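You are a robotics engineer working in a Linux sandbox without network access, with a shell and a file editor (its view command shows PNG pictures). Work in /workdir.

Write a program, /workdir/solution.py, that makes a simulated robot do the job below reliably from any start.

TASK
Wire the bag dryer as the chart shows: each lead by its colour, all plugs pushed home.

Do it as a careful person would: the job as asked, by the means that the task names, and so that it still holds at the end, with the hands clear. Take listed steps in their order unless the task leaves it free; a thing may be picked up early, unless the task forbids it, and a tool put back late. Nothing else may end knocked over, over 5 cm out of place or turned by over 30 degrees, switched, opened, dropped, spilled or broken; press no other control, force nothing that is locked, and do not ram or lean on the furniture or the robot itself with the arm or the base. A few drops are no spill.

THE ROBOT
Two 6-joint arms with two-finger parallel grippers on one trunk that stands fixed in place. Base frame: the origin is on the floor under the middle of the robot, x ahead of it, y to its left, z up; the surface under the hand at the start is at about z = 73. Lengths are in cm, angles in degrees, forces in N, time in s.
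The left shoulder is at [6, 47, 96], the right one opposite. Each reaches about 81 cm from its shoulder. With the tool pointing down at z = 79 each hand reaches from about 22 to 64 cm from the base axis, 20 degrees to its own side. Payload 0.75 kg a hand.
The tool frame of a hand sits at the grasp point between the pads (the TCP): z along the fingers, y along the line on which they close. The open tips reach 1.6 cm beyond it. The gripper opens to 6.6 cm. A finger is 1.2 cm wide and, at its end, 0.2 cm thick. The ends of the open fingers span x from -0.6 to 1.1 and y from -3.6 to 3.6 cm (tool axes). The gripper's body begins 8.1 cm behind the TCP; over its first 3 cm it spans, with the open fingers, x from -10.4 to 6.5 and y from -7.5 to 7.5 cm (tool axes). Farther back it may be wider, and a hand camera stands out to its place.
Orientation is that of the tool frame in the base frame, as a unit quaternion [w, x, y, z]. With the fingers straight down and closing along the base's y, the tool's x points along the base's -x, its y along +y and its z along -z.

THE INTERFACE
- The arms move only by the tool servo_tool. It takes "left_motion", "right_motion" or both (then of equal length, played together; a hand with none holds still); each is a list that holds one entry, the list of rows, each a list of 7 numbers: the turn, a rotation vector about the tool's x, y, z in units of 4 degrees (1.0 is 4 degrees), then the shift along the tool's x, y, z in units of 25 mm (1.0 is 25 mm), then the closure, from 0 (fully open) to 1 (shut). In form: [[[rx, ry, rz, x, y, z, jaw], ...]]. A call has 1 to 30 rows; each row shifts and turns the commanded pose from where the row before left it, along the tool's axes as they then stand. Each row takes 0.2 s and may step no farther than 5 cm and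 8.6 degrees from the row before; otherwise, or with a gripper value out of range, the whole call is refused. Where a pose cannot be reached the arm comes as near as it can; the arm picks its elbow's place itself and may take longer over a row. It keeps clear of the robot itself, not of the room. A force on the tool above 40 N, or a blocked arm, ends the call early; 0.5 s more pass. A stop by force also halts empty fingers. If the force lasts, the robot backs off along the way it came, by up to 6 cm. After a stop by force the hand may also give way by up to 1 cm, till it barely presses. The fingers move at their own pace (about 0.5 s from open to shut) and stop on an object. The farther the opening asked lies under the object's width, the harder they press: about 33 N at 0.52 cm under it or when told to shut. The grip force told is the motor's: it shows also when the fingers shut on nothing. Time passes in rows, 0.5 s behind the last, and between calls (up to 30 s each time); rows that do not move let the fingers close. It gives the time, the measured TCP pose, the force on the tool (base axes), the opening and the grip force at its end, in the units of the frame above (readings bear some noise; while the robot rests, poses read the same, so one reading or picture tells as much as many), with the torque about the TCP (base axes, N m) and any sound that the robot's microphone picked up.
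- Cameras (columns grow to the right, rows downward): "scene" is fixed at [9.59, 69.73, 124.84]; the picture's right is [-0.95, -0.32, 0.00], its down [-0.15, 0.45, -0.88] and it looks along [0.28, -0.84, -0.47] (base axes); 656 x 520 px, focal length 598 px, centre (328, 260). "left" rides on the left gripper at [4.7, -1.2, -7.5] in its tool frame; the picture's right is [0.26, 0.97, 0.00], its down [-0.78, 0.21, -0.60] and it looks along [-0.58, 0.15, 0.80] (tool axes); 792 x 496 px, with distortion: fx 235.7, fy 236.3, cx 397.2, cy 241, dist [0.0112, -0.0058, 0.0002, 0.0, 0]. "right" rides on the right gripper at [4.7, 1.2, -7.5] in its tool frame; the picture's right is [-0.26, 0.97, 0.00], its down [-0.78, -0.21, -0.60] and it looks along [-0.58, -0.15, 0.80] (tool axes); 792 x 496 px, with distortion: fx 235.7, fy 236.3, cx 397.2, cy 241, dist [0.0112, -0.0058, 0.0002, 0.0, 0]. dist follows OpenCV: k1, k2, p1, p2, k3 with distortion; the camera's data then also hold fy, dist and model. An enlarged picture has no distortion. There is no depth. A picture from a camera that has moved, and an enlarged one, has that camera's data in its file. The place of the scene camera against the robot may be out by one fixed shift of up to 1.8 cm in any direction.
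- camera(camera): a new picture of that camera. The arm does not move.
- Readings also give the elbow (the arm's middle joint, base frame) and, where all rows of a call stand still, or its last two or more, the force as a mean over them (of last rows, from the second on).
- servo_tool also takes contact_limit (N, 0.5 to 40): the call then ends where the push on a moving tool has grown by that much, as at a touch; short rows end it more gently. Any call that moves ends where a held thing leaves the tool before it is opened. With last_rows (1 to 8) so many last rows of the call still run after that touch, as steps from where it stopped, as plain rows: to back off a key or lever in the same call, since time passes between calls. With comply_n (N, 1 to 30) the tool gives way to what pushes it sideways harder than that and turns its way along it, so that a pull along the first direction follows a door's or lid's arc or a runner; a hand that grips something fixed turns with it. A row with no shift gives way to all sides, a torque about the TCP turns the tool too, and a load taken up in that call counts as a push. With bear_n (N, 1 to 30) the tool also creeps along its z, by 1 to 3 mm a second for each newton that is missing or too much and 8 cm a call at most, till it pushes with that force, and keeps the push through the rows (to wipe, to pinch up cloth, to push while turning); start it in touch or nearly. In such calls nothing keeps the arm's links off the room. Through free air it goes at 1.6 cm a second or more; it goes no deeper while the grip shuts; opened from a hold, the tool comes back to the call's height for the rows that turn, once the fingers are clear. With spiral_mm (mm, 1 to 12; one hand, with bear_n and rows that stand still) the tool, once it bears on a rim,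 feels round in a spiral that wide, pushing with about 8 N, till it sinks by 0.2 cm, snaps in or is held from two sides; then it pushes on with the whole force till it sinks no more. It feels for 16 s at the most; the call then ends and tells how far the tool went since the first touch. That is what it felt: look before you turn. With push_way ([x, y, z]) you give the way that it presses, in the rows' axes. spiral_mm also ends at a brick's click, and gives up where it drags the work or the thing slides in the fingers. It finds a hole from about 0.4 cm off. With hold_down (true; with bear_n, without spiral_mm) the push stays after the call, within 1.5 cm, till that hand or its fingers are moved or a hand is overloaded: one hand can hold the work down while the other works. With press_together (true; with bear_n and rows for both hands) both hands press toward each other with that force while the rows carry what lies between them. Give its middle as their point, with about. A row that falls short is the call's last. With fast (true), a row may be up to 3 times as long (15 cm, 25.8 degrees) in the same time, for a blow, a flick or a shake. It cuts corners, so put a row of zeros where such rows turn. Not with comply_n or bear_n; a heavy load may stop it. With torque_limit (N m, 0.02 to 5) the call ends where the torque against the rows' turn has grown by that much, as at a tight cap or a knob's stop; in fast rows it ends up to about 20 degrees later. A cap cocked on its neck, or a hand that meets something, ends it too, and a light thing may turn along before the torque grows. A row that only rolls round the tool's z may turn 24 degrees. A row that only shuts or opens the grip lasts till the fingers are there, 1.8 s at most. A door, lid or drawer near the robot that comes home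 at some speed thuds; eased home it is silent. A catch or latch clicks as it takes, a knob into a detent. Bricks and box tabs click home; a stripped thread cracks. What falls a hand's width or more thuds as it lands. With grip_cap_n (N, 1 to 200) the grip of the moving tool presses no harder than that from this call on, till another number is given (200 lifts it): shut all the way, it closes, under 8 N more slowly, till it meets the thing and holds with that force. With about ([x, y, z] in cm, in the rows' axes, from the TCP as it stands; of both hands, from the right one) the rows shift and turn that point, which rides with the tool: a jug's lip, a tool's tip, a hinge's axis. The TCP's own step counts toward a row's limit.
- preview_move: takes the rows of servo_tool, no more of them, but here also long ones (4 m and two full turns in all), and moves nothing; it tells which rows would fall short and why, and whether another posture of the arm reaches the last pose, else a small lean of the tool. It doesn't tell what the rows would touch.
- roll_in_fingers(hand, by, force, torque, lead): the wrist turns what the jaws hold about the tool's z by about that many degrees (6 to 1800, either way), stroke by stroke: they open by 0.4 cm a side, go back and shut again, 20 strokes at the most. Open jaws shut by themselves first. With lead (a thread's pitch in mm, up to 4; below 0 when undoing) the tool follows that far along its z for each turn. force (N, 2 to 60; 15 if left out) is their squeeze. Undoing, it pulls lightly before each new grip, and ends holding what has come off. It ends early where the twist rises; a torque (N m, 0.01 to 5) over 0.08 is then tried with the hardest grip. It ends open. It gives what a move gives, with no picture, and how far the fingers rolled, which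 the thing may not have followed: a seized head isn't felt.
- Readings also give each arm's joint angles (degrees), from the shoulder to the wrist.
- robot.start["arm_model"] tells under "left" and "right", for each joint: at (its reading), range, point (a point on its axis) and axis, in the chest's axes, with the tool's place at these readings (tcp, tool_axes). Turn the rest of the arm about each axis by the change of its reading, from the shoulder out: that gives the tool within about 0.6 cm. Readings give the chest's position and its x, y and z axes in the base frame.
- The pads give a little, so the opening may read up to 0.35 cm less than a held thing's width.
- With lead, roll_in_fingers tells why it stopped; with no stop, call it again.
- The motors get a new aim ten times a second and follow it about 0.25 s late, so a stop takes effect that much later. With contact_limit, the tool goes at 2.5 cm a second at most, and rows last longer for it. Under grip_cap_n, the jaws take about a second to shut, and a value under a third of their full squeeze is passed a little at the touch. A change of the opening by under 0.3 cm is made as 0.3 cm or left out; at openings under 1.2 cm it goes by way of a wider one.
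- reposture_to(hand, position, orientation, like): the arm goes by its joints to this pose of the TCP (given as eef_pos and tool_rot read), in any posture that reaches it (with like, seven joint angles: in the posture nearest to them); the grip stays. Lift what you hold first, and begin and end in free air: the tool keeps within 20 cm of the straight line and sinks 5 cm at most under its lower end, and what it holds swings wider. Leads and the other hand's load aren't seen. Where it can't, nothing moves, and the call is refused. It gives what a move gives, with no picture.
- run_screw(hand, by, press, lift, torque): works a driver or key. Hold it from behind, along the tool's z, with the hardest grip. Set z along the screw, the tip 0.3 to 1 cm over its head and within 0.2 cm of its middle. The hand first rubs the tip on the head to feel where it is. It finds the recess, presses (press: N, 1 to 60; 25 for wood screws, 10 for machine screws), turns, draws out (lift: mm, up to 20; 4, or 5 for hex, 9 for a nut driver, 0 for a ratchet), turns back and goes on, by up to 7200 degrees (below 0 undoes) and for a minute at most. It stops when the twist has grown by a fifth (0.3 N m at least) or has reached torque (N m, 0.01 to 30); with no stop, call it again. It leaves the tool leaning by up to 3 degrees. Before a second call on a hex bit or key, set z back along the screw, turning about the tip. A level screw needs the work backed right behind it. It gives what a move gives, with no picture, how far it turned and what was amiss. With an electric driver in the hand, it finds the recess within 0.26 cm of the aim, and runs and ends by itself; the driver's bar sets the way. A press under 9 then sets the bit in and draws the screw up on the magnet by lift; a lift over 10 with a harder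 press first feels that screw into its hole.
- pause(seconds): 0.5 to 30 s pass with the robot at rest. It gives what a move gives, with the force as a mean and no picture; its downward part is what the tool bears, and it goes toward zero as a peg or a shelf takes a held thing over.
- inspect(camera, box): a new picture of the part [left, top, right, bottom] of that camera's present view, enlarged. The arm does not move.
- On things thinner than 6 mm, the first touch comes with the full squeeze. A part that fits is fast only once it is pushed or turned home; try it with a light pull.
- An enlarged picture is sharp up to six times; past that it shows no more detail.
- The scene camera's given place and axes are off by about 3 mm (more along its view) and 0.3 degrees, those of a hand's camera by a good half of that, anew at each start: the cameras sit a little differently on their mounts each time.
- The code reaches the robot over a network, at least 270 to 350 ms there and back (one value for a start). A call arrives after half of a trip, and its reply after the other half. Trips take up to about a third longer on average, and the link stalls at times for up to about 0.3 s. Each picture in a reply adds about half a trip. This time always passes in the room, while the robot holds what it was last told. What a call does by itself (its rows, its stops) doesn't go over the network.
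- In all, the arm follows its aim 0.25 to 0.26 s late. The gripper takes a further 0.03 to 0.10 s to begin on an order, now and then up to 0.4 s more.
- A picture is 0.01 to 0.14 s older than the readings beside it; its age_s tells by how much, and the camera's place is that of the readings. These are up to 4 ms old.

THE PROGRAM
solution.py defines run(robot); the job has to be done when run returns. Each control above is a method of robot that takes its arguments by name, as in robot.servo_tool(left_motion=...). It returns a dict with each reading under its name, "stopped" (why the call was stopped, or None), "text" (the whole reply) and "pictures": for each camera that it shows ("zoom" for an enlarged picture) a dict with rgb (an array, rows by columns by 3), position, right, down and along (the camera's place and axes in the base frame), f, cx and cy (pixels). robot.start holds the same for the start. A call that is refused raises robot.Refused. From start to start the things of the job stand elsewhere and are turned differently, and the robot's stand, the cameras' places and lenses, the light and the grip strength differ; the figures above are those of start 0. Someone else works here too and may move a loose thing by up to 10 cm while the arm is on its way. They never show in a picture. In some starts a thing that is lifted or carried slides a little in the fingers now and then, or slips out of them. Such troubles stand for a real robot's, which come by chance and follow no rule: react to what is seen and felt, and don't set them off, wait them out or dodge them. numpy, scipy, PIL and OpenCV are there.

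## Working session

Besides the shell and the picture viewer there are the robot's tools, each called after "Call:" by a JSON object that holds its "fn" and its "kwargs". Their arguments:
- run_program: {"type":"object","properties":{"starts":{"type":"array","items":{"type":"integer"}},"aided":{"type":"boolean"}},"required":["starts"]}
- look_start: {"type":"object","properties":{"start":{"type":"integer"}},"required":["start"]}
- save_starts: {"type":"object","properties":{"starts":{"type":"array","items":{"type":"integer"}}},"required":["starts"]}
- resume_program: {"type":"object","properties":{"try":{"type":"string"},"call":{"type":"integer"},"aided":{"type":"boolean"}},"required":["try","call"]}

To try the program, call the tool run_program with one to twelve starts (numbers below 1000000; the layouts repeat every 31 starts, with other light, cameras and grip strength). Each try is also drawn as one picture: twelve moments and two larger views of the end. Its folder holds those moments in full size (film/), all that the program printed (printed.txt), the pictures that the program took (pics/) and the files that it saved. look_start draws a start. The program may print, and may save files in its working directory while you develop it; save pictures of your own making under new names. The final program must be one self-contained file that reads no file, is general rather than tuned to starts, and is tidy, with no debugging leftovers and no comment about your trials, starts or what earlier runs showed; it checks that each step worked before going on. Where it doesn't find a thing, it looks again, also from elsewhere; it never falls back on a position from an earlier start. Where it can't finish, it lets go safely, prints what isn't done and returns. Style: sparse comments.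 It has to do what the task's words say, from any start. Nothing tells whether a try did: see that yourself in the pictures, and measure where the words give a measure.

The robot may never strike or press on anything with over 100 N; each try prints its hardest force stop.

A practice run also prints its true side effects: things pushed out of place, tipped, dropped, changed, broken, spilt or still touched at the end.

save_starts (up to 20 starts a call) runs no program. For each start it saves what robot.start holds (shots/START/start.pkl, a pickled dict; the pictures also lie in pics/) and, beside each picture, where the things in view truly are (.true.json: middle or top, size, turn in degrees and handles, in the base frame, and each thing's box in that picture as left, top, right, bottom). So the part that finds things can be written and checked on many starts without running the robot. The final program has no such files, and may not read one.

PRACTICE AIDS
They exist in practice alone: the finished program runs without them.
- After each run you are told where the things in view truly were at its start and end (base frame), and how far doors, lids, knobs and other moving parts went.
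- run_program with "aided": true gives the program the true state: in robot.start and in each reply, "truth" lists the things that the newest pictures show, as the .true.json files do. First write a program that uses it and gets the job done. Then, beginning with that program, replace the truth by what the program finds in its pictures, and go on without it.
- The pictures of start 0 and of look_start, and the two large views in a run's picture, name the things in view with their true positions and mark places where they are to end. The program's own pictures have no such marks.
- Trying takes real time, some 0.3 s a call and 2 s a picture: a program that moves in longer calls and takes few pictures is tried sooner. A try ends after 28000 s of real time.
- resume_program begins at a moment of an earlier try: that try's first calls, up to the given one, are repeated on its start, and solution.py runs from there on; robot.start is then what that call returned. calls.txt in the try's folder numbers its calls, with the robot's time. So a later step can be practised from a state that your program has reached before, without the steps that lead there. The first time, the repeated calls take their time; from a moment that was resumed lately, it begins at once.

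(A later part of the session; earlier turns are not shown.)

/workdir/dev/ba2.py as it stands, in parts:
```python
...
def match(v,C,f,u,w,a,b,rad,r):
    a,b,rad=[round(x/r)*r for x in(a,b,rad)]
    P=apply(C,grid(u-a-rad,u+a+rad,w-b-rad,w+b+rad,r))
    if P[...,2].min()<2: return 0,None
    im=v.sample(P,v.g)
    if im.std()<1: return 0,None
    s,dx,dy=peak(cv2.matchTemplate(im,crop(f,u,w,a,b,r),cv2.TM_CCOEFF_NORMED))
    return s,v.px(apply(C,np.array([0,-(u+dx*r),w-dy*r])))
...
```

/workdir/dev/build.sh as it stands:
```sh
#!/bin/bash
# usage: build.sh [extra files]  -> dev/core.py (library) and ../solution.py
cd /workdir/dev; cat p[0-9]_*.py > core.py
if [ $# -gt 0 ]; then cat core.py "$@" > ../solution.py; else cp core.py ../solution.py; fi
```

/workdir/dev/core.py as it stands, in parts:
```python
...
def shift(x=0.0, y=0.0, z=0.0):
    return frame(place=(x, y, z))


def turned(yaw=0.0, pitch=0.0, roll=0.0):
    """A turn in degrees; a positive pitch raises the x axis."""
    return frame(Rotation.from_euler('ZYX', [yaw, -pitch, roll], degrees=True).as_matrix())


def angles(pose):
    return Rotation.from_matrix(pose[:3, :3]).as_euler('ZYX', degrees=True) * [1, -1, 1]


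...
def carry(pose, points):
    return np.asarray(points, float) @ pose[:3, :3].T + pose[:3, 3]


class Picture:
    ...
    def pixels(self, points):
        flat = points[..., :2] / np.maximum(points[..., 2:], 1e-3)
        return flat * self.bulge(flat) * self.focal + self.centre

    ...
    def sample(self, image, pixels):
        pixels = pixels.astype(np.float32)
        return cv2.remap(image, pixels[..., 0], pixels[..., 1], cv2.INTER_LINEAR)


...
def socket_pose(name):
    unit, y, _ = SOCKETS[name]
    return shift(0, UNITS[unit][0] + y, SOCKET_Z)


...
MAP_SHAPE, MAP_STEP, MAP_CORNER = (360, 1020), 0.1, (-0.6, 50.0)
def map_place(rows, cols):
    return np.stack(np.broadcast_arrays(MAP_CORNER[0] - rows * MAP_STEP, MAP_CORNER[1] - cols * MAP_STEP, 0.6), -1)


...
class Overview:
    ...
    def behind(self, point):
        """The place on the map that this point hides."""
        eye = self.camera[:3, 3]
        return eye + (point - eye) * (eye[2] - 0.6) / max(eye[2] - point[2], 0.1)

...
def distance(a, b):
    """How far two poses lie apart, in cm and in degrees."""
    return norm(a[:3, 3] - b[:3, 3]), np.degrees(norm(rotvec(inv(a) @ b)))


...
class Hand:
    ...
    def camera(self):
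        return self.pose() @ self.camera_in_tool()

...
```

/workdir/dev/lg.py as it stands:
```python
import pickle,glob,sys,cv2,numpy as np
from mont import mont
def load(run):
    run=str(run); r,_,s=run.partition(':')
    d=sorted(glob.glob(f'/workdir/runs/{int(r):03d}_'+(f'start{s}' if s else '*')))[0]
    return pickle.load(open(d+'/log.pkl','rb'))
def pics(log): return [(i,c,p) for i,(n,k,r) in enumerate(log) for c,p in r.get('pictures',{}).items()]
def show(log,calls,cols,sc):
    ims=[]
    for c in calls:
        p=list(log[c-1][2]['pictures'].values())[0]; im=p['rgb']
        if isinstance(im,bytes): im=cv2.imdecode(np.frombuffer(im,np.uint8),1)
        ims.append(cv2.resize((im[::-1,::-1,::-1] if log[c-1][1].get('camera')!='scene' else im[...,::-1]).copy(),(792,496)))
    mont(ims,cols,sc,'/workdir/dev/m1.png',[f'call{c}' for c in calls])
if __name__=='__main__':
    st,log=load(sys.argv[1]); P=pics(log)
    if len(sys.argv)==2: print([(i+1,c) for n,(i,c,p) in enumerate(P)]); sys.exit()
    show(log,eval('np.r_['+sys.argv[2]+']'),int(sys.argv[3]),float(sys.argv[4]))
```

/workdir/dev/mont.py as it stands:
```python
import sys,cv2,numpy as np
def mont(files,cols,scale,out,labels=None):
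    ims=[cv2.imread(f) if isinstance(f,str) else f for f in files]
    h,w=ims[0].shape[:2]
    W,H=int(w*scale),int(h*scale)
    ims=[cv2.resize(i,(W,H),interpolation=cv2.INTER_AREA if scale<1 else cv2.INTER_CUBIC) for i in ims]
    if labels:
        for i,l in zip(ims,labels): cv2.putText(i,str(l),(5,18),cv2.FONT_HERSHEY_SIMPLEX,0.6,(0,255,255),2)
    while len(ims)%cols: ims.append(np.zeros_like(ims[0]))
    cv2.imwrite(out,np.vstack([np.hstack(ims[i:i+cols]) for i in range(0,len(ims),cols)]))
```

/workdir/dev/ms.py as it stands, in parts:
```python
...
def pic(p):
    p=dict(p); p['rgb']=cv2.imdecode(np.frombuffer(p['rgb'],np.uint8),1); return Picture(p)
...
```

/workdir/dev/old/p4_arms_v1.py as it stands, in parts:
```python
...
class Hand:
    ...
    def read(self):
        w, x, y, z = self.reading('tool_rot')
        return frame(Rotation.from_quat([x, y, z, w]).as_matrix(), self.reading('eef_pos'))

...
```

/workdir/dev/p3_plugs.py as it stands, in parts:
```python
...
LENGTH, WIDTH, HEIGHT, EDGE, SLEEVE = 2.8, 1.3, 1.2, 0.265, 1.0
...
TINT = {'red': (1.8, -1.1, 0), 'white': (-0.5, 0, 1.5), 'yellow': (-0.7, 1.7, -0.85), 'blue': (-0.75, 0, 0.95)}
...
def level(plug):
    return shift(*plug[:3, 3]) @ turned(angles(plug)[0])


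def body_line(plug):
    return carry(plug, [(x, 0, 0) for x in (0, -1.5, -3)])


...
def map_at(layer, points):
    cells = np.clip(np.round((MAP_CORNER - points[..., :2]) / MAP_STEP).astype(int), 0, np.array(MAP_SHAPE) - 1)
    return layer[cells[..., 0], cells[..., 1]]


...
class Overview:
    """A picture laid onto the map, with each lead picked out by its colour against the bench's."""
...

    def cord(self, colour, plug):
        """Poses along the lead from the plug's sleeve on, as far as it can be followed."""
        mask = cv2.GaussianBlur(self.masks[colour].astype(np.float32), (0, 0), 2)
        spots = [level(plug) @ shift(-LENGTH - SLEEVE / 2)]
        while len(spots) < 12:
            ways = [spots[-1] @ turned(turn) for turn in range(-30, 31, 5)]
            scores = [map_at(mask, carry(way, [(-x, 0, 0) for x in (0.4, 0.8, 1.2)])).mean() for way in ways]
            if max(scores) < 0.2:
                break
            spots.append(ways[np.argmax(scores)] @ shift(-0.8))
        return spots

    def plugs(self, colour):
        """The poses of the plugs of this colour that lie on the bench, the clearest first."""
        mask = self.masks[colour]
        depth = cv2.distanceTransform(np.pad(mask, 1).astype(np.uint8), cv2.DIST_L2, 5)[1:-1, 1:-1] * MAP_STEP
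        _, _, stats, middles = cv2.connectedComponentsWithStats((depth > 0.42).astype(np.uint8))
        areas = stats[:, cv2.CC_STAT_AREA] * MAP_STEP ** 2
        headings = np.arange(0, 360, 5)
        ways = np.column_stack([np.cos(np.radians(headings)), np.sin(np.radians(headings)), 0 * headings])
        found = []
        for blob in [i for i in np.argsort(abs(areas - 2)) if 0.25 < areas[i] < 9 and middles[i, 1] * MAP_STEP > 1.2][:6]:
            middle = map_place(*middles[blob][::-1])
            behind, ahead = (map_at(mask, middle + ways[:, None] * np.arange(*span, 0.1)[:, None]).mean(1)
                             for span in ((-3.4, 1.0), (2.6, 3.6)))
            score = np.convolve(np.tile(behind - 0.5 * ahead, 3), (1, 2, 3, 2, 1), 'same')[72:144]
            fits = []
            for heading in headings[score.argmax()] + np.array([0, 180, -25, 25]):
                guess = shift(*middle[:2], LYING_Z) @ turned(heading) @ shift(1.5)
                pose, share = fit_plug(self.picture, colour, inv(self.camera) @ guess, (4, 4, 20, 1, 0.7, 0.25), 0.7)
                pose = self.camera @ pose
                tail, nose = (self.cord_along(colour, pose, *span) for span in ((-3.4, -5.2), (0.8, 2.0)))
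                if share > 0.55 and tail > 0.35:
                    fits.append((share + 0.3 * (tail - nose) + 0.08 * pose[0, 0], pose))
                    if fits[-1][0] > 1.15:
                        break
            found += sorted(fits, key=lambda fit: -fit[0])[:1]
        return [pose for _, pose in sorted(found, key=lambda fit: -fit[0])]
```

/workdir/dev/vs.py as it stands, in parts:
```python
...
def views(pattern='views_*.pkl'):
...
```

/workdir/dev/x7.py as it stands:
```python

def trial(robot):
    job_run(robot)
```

View /workdir/dev/m2.png

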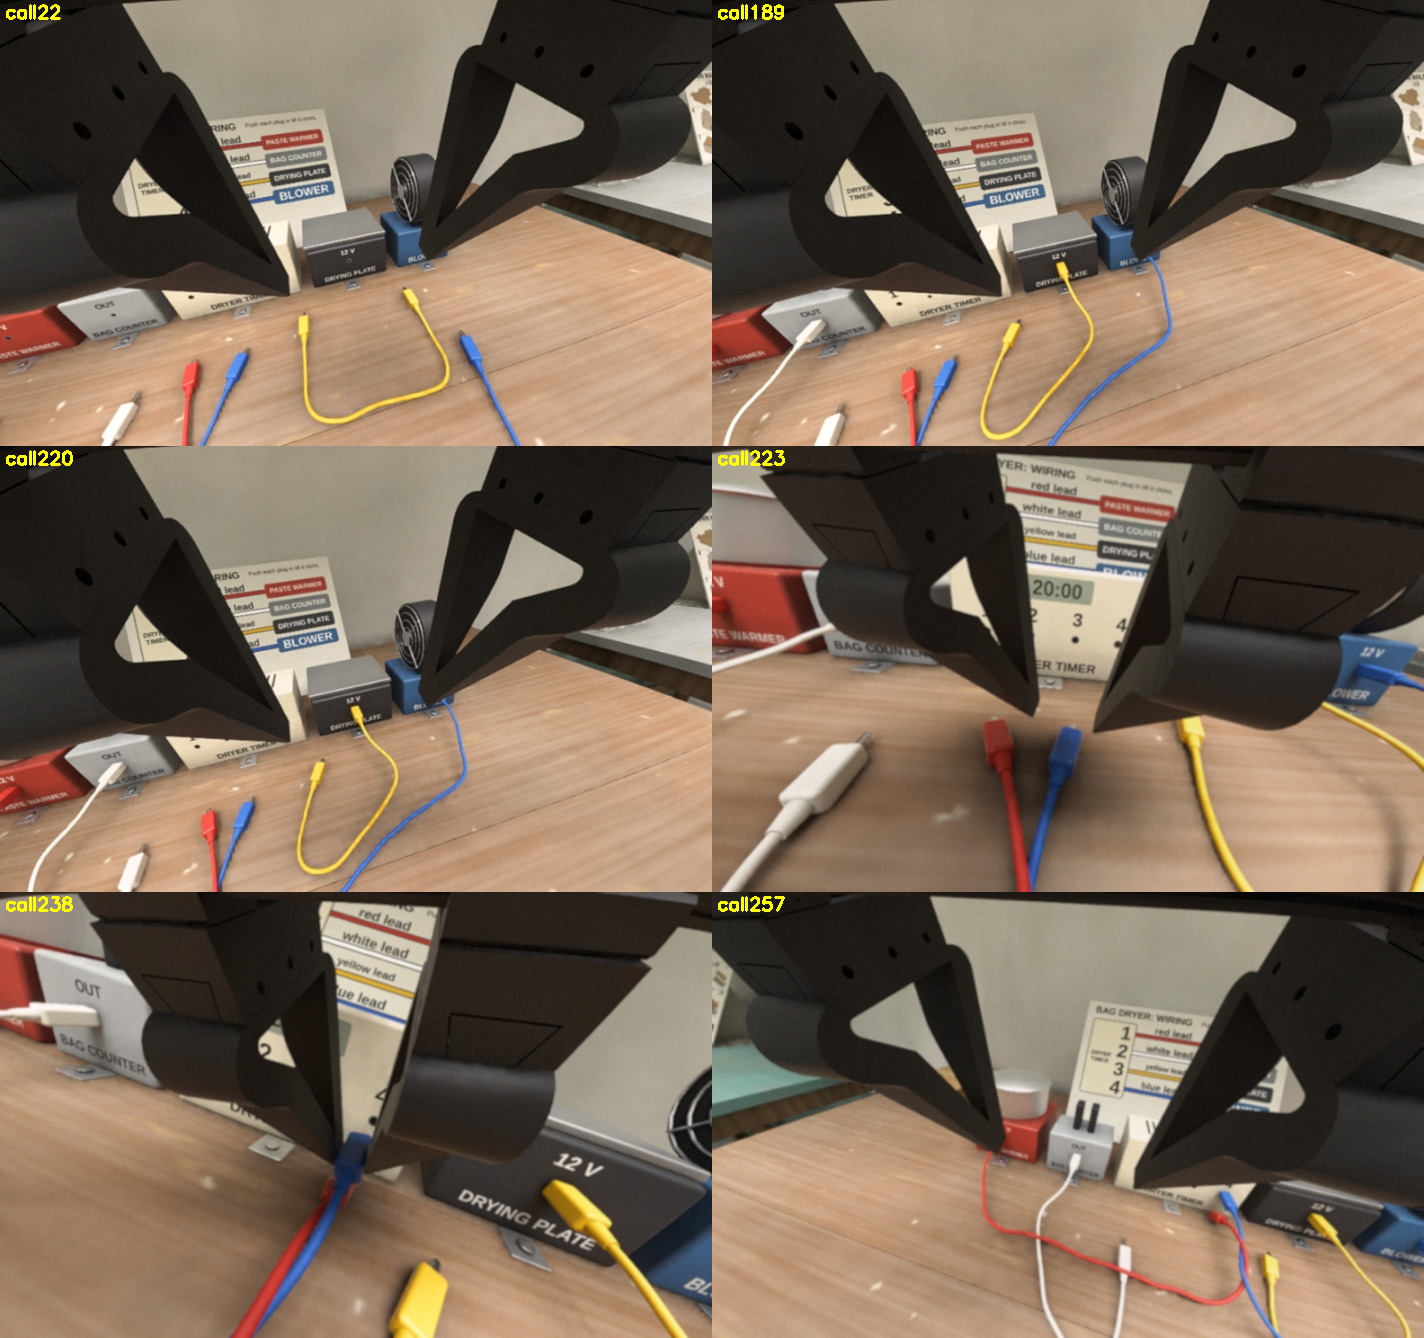

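View /workdir/dev/m1.png

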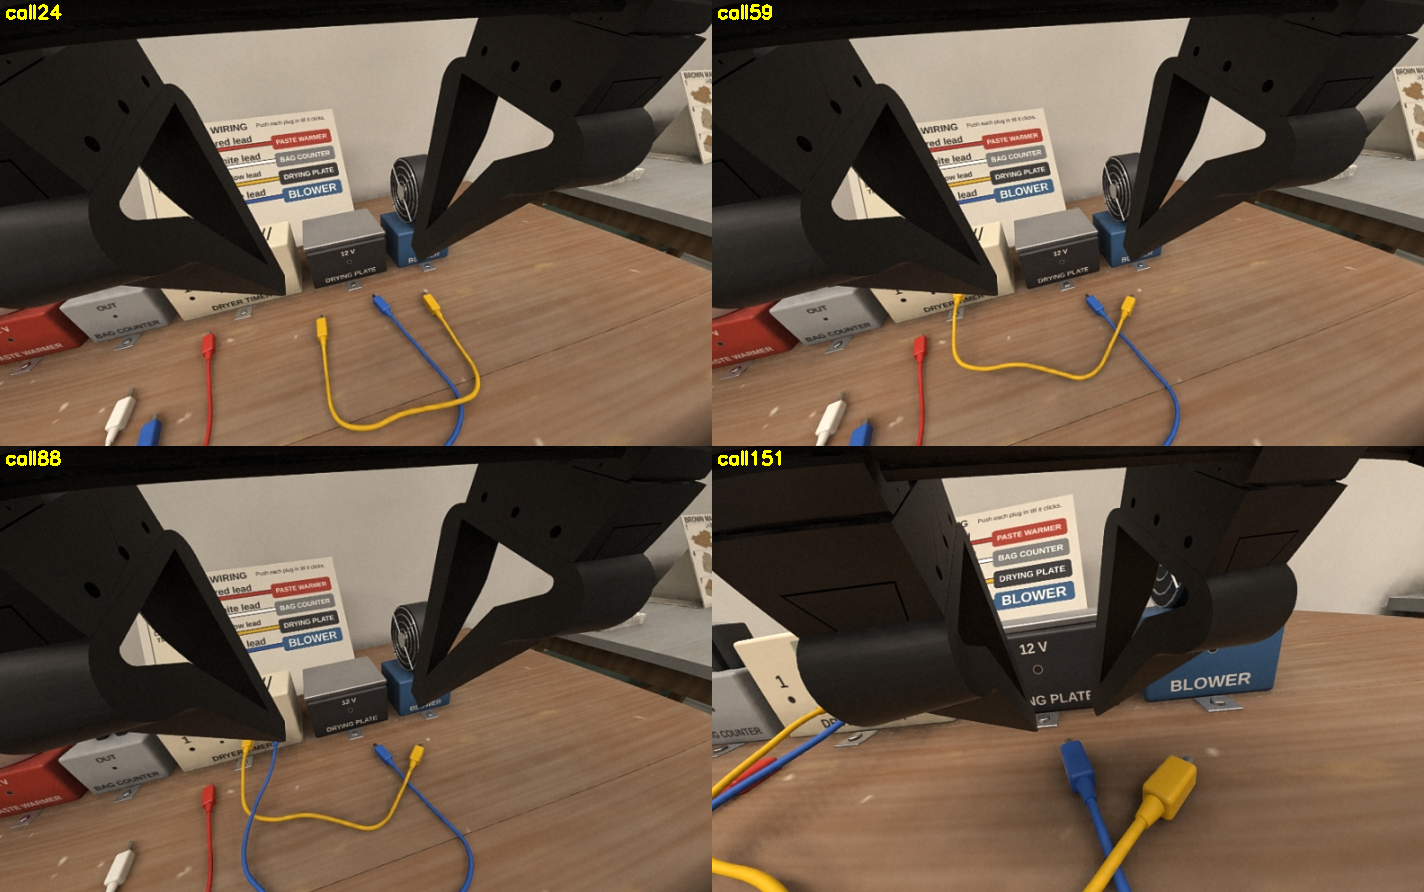

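```bash
cd /workdir/dev; cat jumps.py offv.py; python3 jumps.py 2>&1 | tail -50
```

```text
import glob,pickle,sys,numpy as np
for d in sorted(glob.glob('/workdir/runs/%s_*'%sys.argv[1])):
    try: st,log=pickle.load(open(d+'/log.pkl','rb'))
    except Exception: continue
    last={}; shut=-9; out=[]
    for c,(n,k,r) in enumerate(log,1):
        if 'left_eef_pos' not in r: continue
        if min(r['left_eef_pos'][2],r['right_eef_pos'][2])<82: shut=c
        for t in r.get('truth') or []:
            if t['name'].endswith('lead'):
                p=np.array(t['centre']); q=last.get(t['name'])
                if q and q[1]>shut and np.linalg.norm(p-q[0])>.7: out.append((c,t['name'],(p-q[0]).round(1).tolist()))
                last[t['name']]=(p,c)
        if r['stopped'] and 'force' not in r['stopped']: out.append((c,r['stopped'][:80]))
    print(d[-12:],out) if out else None
import sys,pickle,inspect,numpy as np,cv2,importlib,io,contextlib
C=importlib.import_module('core'+sys.argv[1].split(':')[0])
from lg import load
class End(Exception): pass
class Fake:
    class Refused(Exception): pass
    def __init__(s,st,log): s.start=st; s.log=log; s.i=0; s.png=None
    def __getattr__(s,name):
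        def call(**kw):
            if s.i>=len(s.log): raise End
            n,k,r=s.log[s.i]; s.i+=1
            assert n==name,(n,name,s.i)
            r=dict(r); P={}
            for c,p in r.get('pictures',{}).items():
                s.png=p; P[c]=dict(p,rgb=cv2.imdecode(np.frombuffer(p['rgb'],np.uint8),1))
            r['pictures']=P
            return r
        return call
st,log=load(sys.argv[1]); F=Fake(st,log); out=[]; J=[]
ji=C.Job.__init__
def jinit(self,robot): ji(self,robot); J.append(self)
C.Job.__init__=jinit
oi=C.Overview.__init__
def init(self,picture,camera):
    oi(self,picture,camera); j=J[0]
    out.append(dict(call=F.i,who=inspect.stack()[1].function,side=j.hand.side,shot=F.png,camera=camera,truth=log[F.i-1][2].get('truth'),filled=set(j.filled),colour=dict(j.colour),plugs=dict(j.plugs),leads={k:np.packbits(v) for k,v in j.leads.items()},bench=j.calibration.bench(),values=j.calibration.values))
C.Overview.__init__=init
try:
    with contextlib.redirect_stdout(io.StringIO()): getattr(C,'trial',C.run)(F)
except End: pass
print(len(out),F.i,len(log)); pickle.dump(out,open(f'views_{sys.argv[1].replace(":","_")}.pkl','wb'))
Traceback (most recent call last):
  File "/workdir/dev/jumps.py", line 2, in <module>
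    for d in sorted(glob.glob('/workdir/runs/%s_*'%sys.argv[1])):
                                                   ~~~~~~~~^^^
IndexError: list index out of range
```

```bash
cd /workdir/dev; nproc; cat vs.py | head -40; cat t44.py | head -40; time (for s in 4052 5324 6596 7869 9453 11035 12586 14172 15754 17343 18930 20508; do echo $s; done | OMP_NUM_THREADS=1 OPENBLAS_NUM_THREADS=1 xargs -P 4 -I{} python3 offv.py 21:{})
```

```text
2
import pickle,glob,sys,cv2,numpy as np
from core import *
from ms import pic
np.set_printoptions(precision=2,suppress=True,linewidth=190)
def views(pattern='views_*.pkl'):
    for f in sorted(glob.glob(pattern)):
        V=pickle.load(open(f,'rb')); b=V[-1]['values']
        T=shift(48 if b[0]<50.5 else 53,round(b[1]/5)*5,73.15)
        for v in V:
            v['run']=f[6:-4]; v['true']={c:[] for c in TINT}
            for t in v['truth'] or []:
                if t['name'].endswith(' plug'):
                    c=t['name'][:-5]; v['true'][c].append(inv(T)@shift(*t['centre'])@turned(t['yaw']+90,t['tilt']-90)@shift(-(PIN[c]-3.8)/2))
            yield v
def job(v):
    j=Job.__new__(Job); j.colour=v['colour']; j.filled=v['filled']; return j
from vs import *
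from collections import Counter
N=Counter(); part=int(sys.argv[1])
for i,v in enumerate(views()):
    if i%2!=part or v['who']!='survey': continue
    o=Overview(pic(v['shot']),v['camera']); j=job(v)
    for c in TINT:
        n=sum(1 for s in v['colour'] if v['colour'][s]==c and s not in v['filled'])
        if not n: continue
        seen=j.loose_plugs(o,c)[:n]; tr=[t for t in v['true'][c] if t[2,3]<2]
        for p in seen:
            t=min(tr,key=lambda t:norm(body_line(t)[1]-body_line(p)[1]),default=None)
            d=99 if t is None else norm(body_line(t)[1]-body_line(p)[1]); a=0 if t is None else (angles(p)[0]-angles(t)[0]+180)%360-180
            kind='ok' if d<1.2 and abs(a)<15 else 'off' if d<3 and abs(a)<60 else 'reversed' if d<3 else 'false'
            N[kind]+=1
            if kind!='ok': print(kind,v['run'],v['call'],v['side'],c,p[:2,3],round(angles(p)[0]),None if t is None else (t[:2,3],round(angles(t)[0])),'vis',map_at(o.valid,carry(p,[(x,0,0) for x in (1,0,-1.5,-3,-4,-5)])).astype(int),'dist',round(norm(p[:3,3]-o.camera[:3,3])))
        for t in tr:
            if map_at(o.valid,body_line(t)).all() and not any(norm(body_line(t)[1]-body_line(p)[1])<3 for p in seen):
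                N['missed']+=1; print('missed',v['run'],v['call'],v['side'],c,t[:2,3],round(angles(t)[0]),'dist',round(norm(t[:3,3]-o.camera[:3,3]))) if norm(t[:3,3]-o.camera[:3,3])<30 else None
print(N)
29 379 379
36 421 421
32 395 395
38 398 398
37 417 417
38 465 465
34 423 423
54 481 481
36 454 454
31 397 397
30 398 398
27 360 360
real	2m53.696s
user	5m30.274s
sys	0m3.897s
```

```bash
cd /workdir/dev; cat > t50.py <<'E'
import re,glob,numpy as np
# displacement of known loose plugs across another plug's step, from the notes
for d in sorted(glob.glob('/workdir/runs/01[89]_*')+glob.glob('/workdir/runs/021_*')):
    f=d+'/notes.txt'
    try: L=open(f).read().split('\n')
    except Exception: L=open(d+'/printed.txt').read().split('\n')
    pos={}; steps=[]; out=[]; n=0
    for l in L:
        m=re.match(r'\[(\d+)\] === next (\w+) (.*)',l)
        if m: steps.append((int(m[1]),m[2],m[3])); pos.pop(m[3].strip(),None); n+=m[2]=='connect'; continue
        m=re.match(r'\[(\d+)\] seen (\w+)',l)
        if m:
            for s,a,h in re.findall(r"\('([\w ]+)', array\(\[([^\]]+)\]\), (-?\d+)\)",l):
                p=np.array([float(x) for x in a.split(',')])
                if s in pos and np.linalg.norm(p-pos[s][0])>3 and len(steps)>pos[s][1]:
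                    out.append(f"{m[2]}/{s} {pos[s][0][:2].round().astype(int)}->{p[:2].round().astype(int)} h{h} by {[(a,c) for a,b,c in steps[pos[s][1]:]][-2:]}")
                pos[s]=(p,len(steps))
    if out: print(d[-14:],n,*out,sep='\n    ')
E
python3 t50.py
```

```text
ns/018_start27
    12
    white/2 [-12  13]->[-11   6] h-7 by [(99, 'bag counter')]
ns/018_start28
    8
    yellow/3 [-7 -7]->[-4 -8] h-32 by [(24, 'drying plate')]
/019_start1282
    14
    blue/4 [-3 -6]->[-7 -6] h-175 by [(57, 'blower')]
    white/2 [-12  10]->[-12   5] h-14 by [(132, '4'), (152, 'bag counter')]
    blue/4 [-1 -3]->[-4 -2] h145 by [(152, 'bag counter')]
/019_start1779
    8
    white/2 [-8 10]->[-2 -1] h-109 by [(27, 'drying plate')]
    white/bag counter [-9 25]->[-8 10] h6 by [(27, 'drying plate')]
    white/2 [-2  1]->[-10  25] h-14 by [(84, 'bag counter')]
/019_start2651
    9
    white/bag counter [-12  17]->[-1  2] h74 by [(60, 'blower')]
/019_start3086
    13
    white/2 [-12   9]->[-11   6] h-8 by [(90, 'bag counter')]
    red/1 [-4  8]->[-7  7] h-168 by [(251, '2')]
/019_start3243
    11
    yellow/3 [-3 -8]->[-6 -6] h157 by [(29, 'drying plate'), (70, 'blower')]
    yellow/3 [-6 -6]->[-3 -8] h-24 by [(104, 'bag counter')]
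s/019_start379
    11
    blue/4 [-4 -5]->[-7 -4] h173 by [(150, '3')]
s/019_start628
    13
    white/2 [-2 -1]->[-12  21] h-19 by [(72, 'bag counter')]
021_start14172
    21
    yellow/drying plate [ -8 -26]->[ -6 -35] h-91 by [(130, 'bag counter'), (148, 'blower')]
021_start18930
    12
    yellow/3 [-12 -10]->[-10  -7] h18 by [(121, '4')]
021_start20508
    10
    white/2 [-12   9]->[-11   6] h-7 by [(90, 'bag counter')]
```

```bash
cd /workdir/dev; mkdir -p old/v5; cp p*.py old/v5/; python3 - <<'E'
import re
s=open('p3_plugs.py').read()
a=s.index('    def cord(self, colour, plug):'); b=s.index('    def plugs(self, colour):')
s=s[:a]+'''    def cord(self, colour, plug):
        """Poses along the lead from the plug's sleeve on; where it is hidden, it is taken to run straight."""
        mask = cv2.GaussianBlur(self.masks[colour].astype(np.float32), (0, 0), 2)
        spots, turns = [level(plug) @ shift(-LENGTH - SLEEVE / 2)], np.arange(-30, 31, 5)
        while len(spots) < 16:
            ways = [spots[-1] @ turned(turn) for turn in turns]
            scores = [map_at(mask, carry(way, [(-x, 0, 0) for x in (0.4, 0.8, 1.2, 1.6)])).mean() for way in ways]
            spots.append(ways[np.argmax(scores - abs(turns) / 500)] @ shift(-0.8))
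        return spots

    def lies_over(self, upper, lower):
        """Whether one lead passes over another near their plugs; each is given as (colour, plug)."""
        a, b = (np.vstack([np.linspace(start[:2, 3], end[:2, 3], 8) for start, end in zip([lead[1], *spots], spots)])
                for lead in (upper, lower) for spots in [self.cord(*lead)])
        near = norm(a[:, None] - b, axis=2) < 0.3
        crossing = np.vstack([a[near.any(1)], b[near.any(0)]])
        return map_at(self.masks[upper[0]], crossing).sum() > map_at(self.masks[lower[0]], crossing).sum() + 1

'''+s[b:]
s=s.replace("def plugs(self, colour):","def plugs(self, colour, least=0.55):").replace("if share > 0.55 and tail > 0.35:","if share > least and tail > 0.35:")
open('p3_plugs.py','w').write(s)
E
./build.sh d_log.py x7.py; cat > t51.py <<'E'
from vs import *
from itertools import permutations
from mont import mont
part=int(sys.argv[1]); out=[]
for i,v in enumerate(views()):
    if i%2!=part: continue
    P=[(c,level(t)) for c in TINT for t in v['true'][c] if t[2,3]<2]
    pairs=[(a,b) for a,b in permutations(P,2) if a[0]!=b[0] and distance(a[1],b[1])[0]<20]
    if not pairs or v['who']!='survey': continue
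    o=Overview(pic(v['shot']),v['camera'])
    for a,b in pairs:
        if map_at(o.valid,body_line(a[1])).all() and map_at(o.valid,body_line(b[1])).all() and o.lies_over(a,b):
            out.append((v['run'],v['call'],a,b))
pickle.dump(out,open(f'ride{part}.pkl','wb'))
E
export OMP_NUM_THREADS=1 OPENBLAS_NUM_THREADS=1; time (python3 t51.py 0 & python3 t51.py 1; wait); python3 - <<'E'
import pickle,numpy as np
from collections import defaultdict
R=sorted(pickle.load(open('/workdir/dev/ride0.pkl','rb'))+pickle.load(open('/workdir/dev/ride1.pkl','rb')),key=lambda r:r[:2])
D=defaultdict(list)
for run,call,a,b in R: D[run,a[0],b[0]].append(call)
for k,v in D.items(): print(k,v)
E
```

```text
('18_10', 'red', 'white') [289]
('18_25', 'yellow', 'blue') [24]
('18_27', 'white', 'red') [19]
('18_27', 'blue', 'yellow') [19, 22, 39, 70, 99, 128, 158, 187, 208, 235]
('18_3', 'blue', 'yellow') [25]
('21_14172', 'yellow', 'blue') [24, 32, 59, 88]
('21_17343', 'red', 'white') [161]
('21_4052', 'yellow', 'blue') [56, 85, 102, 115]
('21_7869', 'red', 'blue') [118, 204, 220]
('21_7869', 'blue', 'red') [189]
('21_9453', 'white', 'blue') [162]
real	0m34.176s
user	1m5.545s
sys	0m1.970s
```

```bash
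cd /workdir/dev; cat > t52.py <<'E'
from vs import *
from mont import mont
want=[w.split(':') for w in sys.argv[1].split(',')]; ims=[]; names=[]
for run,call in want:
    v=next(v for v in views(f'views_{run}.pkl') if v['call']==int(call))
    p=pic(v['shot']); o=Overview(p,v['camera'])
    im=p.sample(p.rgb,p.pixels(carry(inv(o.camera),map_place(*np.indices(MAP_SHAPE))))).astype(np.uint8)[...,::-1].copy()
    im[~o.valid]//=3
    ys=[]
    im=cv2.resize(im,None,fx=2,fy=2)
    for c in TINT:
        for t in v['true'][c]:
            if t[2,3]<2 and map_at(o.valid,body_line(t)).all():
                for s in o.cord(c,t):
                    r,k=(MAP_CORNER-s[:2,3])/MAP_STEP*2
                    cv2.circle(im,(int(k),int(r)),2,(0,0,0),-1)
    m=int((50-o.camera[1,3]*.6)*20); ims.append(im[:560,max(0,m-450):max(0,m-450)+900]); names.append(run+':'+call)
mont(ims,3,.6,'/workdir/dev/m1.png',names)
E
python3 t52.py 18_27:19,18_27:70,21_7869:189,21_7869:220,21_4052:56,21_17343:161,21_9453:162,18_10:289,18_3:25
```

```text
(no output)
```

View /workdir/dev/m1.png

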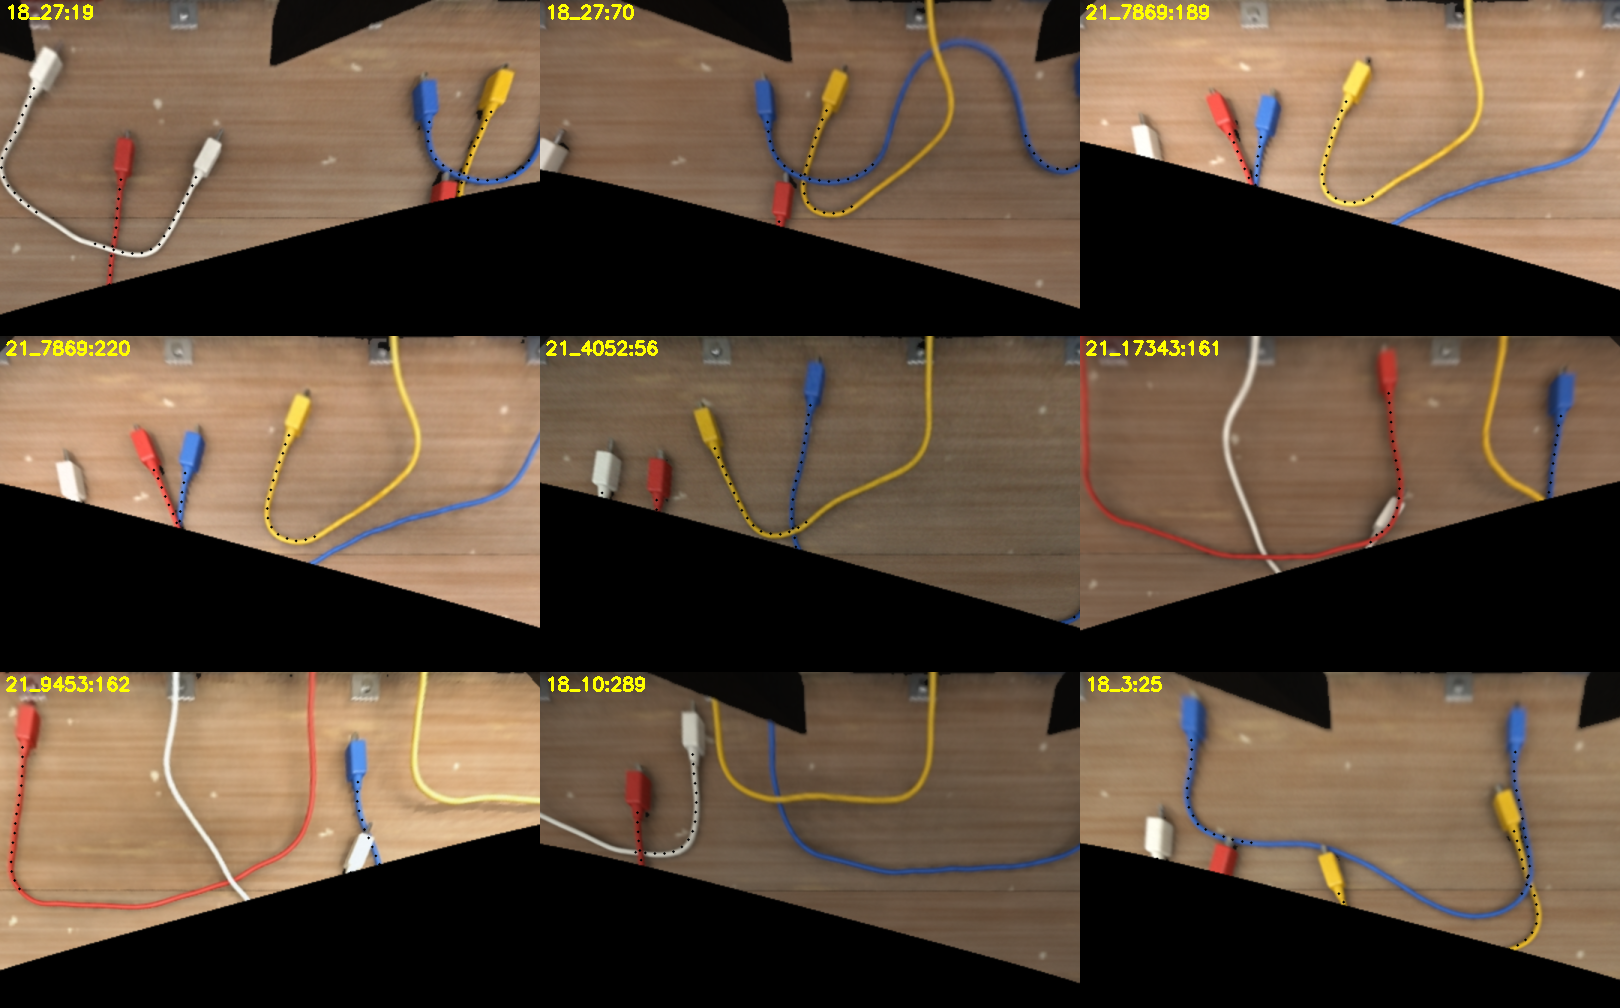

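```bash
cd /workdir/dev; cat > t53.py <<'E'
from vs import *
for v in views('views_21_7869.pkl'):
    if v['call']<257: continue
    o=Overview(pic(v['shot']),v['camera'])
    mask=o.masks['red']
    depth = cv2.distanceTransform(np.pad(mask, 1).astype(np.uint8), cv2.DIST_L2, 5)[1:-1, 1:-1] * MAP_STEP
    _, _, stats, middles = cv2.connectedComponentsWithStats((depth > 0.42).astype(np.uint8))
    bl=[(map_place(*m[::-1])[:2].round(1).tolist(),s[4]/100) for s,m in zip(stats[1:],middles[1:]) if abs(map_place(*m[::-1])[1]+6)<5]
    print(v['call'],v['who'],v['side'],bl,[[(p[:2,3],round(angles(p)[0])) for p in o.plugs('red',l) if p[1,3]<20] for l in (.55,.35,.15)],[(t[:3,3],angles(t).round()) for t in v['true']['red'] if t[2,3]<3])
E
python3 t53.py | sed 's/array//g; s/np.float64//g'
```

```text
257 survey left [([-1.5, -6.6], (1.7))] [[], [], []] [(([-0.84, -5.88,  0.47]), ([ -4., -34.,  -0.]))]
259 hover left [([-1.1, -6.1], (0.06))] [[], [], []] [(([-0.84, -5.88,  0.47]), ([ -4., -34.,  -0.]))]
304 survey left [([-1.6, -6.3], (2.01))] [[], [], []] [(([-0.91, -5.93,  0.43]), ([ -6., -31.,  -0.]))]
306 hover left [] [[], [], []] [(([-0.91, -5.93,  0.43]), ([ -6., -31.,  -0.]))]
317 survey left [([-1.6, -6.4], (1.91))] [[], [], []] [(([-0.91, -5.95,  0.43]), ([ -7., -31.,   0.]))]
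319 hover left [([-1.3, -6.1], (0.49))] [[], [], []] [(([-0.91, -5.95,  0.43]), ([ -7., -31.,   0.]))]
325 survey left [] [[], [], []] [(([-0.91, -5.95,  0.43]), ([ -7., -31.,   0.]))]
327 survey left [([-1.9, -6.1], (0.83))] [[(([-1.19, -6.31]), 3)], [(([-1.19, -6.31]), 3)], [(([-1.19, -6.31]), 3)]] [(([-0.91, -5.95,  0.43]), ([ -7., -31.,   0.]))]
329 hover left [] [[], [], []] [(([-0.91, -5.95,  0.43]), ([ -7., -31.,   0.]))]
354 survey left [([-1.6, -6.3], (1.93))] [[], [], []] [(([-0.91, -5.97,  0.43]), ([ -8., -31.,   0.]))]
357 draw_out right [([-1.2, -5.3], (0.02))] [[], [], []] [(([-0.91, -5.97,  0.43]), ([ -8., -31.,   0.]))]
362 survey left [([-2.2, -6.1], (0.42))] [[], [(([-1.58, -6.19]), 3)], [(([-1.58, -6.19]), 3)]] [(([-0.91, -5.97,  0.43]), ([ -8., -31.,   0.]))]
364 survey left [] [[], [], []] [(([-0.91, -5.97,  0.43]), ([ -8., -31.,   0.]))]
366 survey left [] [[], [], []] [(([-0.91, -5.97,  0.43]), ([ -8., -31.,   0.]))]
368 survey left [] [[], [], []] [(([-0.91, -5.97,  0.43]), ([ -8., -31.,   0.]))]
370 survey left [] [[], [], []] [(([-0.91, -5.97,  0.43]), ([ -8., -31.,   0.]))]
372 survey left [([-1.5, -6.4], (1.72))] [[], [], []] [(([-0.91, -5.97,  0.43]), ([ -8., -31.,   0.]))]
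374 survey left [] [[], [], []] [(([-0.91, -5.97,  0.43]), ([ -8., -31.,   0.]))]
```

```bash
cd /workdir/dev; cat > t54.py <<'E'
from vs import *
from collections import Counter
N=Counter(); part=int(sys.argv[1])
for i,v in enumerate(views()):
    if i%2!=part or v['who']!='survey': continue
    o=Overview(pic(v['shot']),v['camera'])
    for c in TINT:
        if not any(v['colour'][s]==c and s not in v['filled'] for s in v['colour']): continue
        mask=o.masks[c]
        depth = cv2.distanceTransform(np.pad(mask, 1).astype(np.uint8), cv2.DIST_L2, 5)[1:-1, 1:-1] * MAP_STEP
        _, _, stats, middles = cv2.connectedComponentsWithStats((depth > 0.42).astype(np.uint8))
        for s,m in zip(stats[1:],middles[1:]):
            a=s[4]/100; p=map_place(*m[::-1])
            if not .8<a<5: continue
            d=min([norm(o.behind(body_line(t)[1])-p) for t in v['true'][c]+[socket_pose(k) for k in v['filled'] if v['colour'][k]==c]],default=99)
            N[c,d<2.5]+=1
            if d>2.5 and norm(p-o.camera[:3,3])<38: print(v['run'],v['call'],c,p[:2],a,round(norm(p-o.camera[:3,3])))
print(N)
E
export OMP_NUM_THREADS=1 OPENBLAS_NUM_THREADS=1; (python3 t54.py 0 > o0.txt & python3 t54.py 1 > o1.txt; wait); cat o0.txt o1.txt | wc -l; grep Counter o0.txt o1.txt | sed 's/np.//g'; cat o0.txt o1.txt | grep -v Counter | sort -k3,3 | awk 'NR%2==0' | head -50
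```

```text
36
o0.txt:Counter({('red', True_): 220, ('white', True_): 210, ('blue', True_): 172, ('yellow', True_): 171, ('white', False_): 19, ('yellow', False_): 12})
o1.txt:Counter({('red', True_): 227, ('white', True_): 212, ('blue', True_): 181, ('yellow', True_): 152, ('white', False_): 12, ('yellow', False_): 5})
18_21 142 white [-13.73  -2.83] 0.89 30
18_21 142 white [-19.66   9.54] 2.13 23
18_21 228 white [-16.44  -2.  ] 3.96 29
18_21 26 white [-16.1  -1.5] 2.45 28
18_21 260 white [-17.17  -0.52] 0.83 28
18_3 300 white [-3.09 16.61] 0.94 32
19_1779 55 white [-2.21 -0.22] 0.87 35
19_3243 259 white [-1.88 -0.06] 1.91 28
19_628 44 white [-1.87 -0.12] 2.03 28
21_11035 53 white [-1.84 -0.4 ] 1.23 28
21_12586 147 white [-1.94  0.38] 1.69 37
21_14172 21 white [-2.29  0.34] 1.11 38
21_17343 161 white [-2.35 16.12] 0.9 35
21_17343 227 white [-2.36 16.07] 1.15 35
21_18930 233 white [-1.71  0.09] 0.99 28
21_14172 181 yellow [ -6.58 -10.47] 1.11 33
21_6596 229 yellow [ -5.05 -20.56] 0.81 30
```

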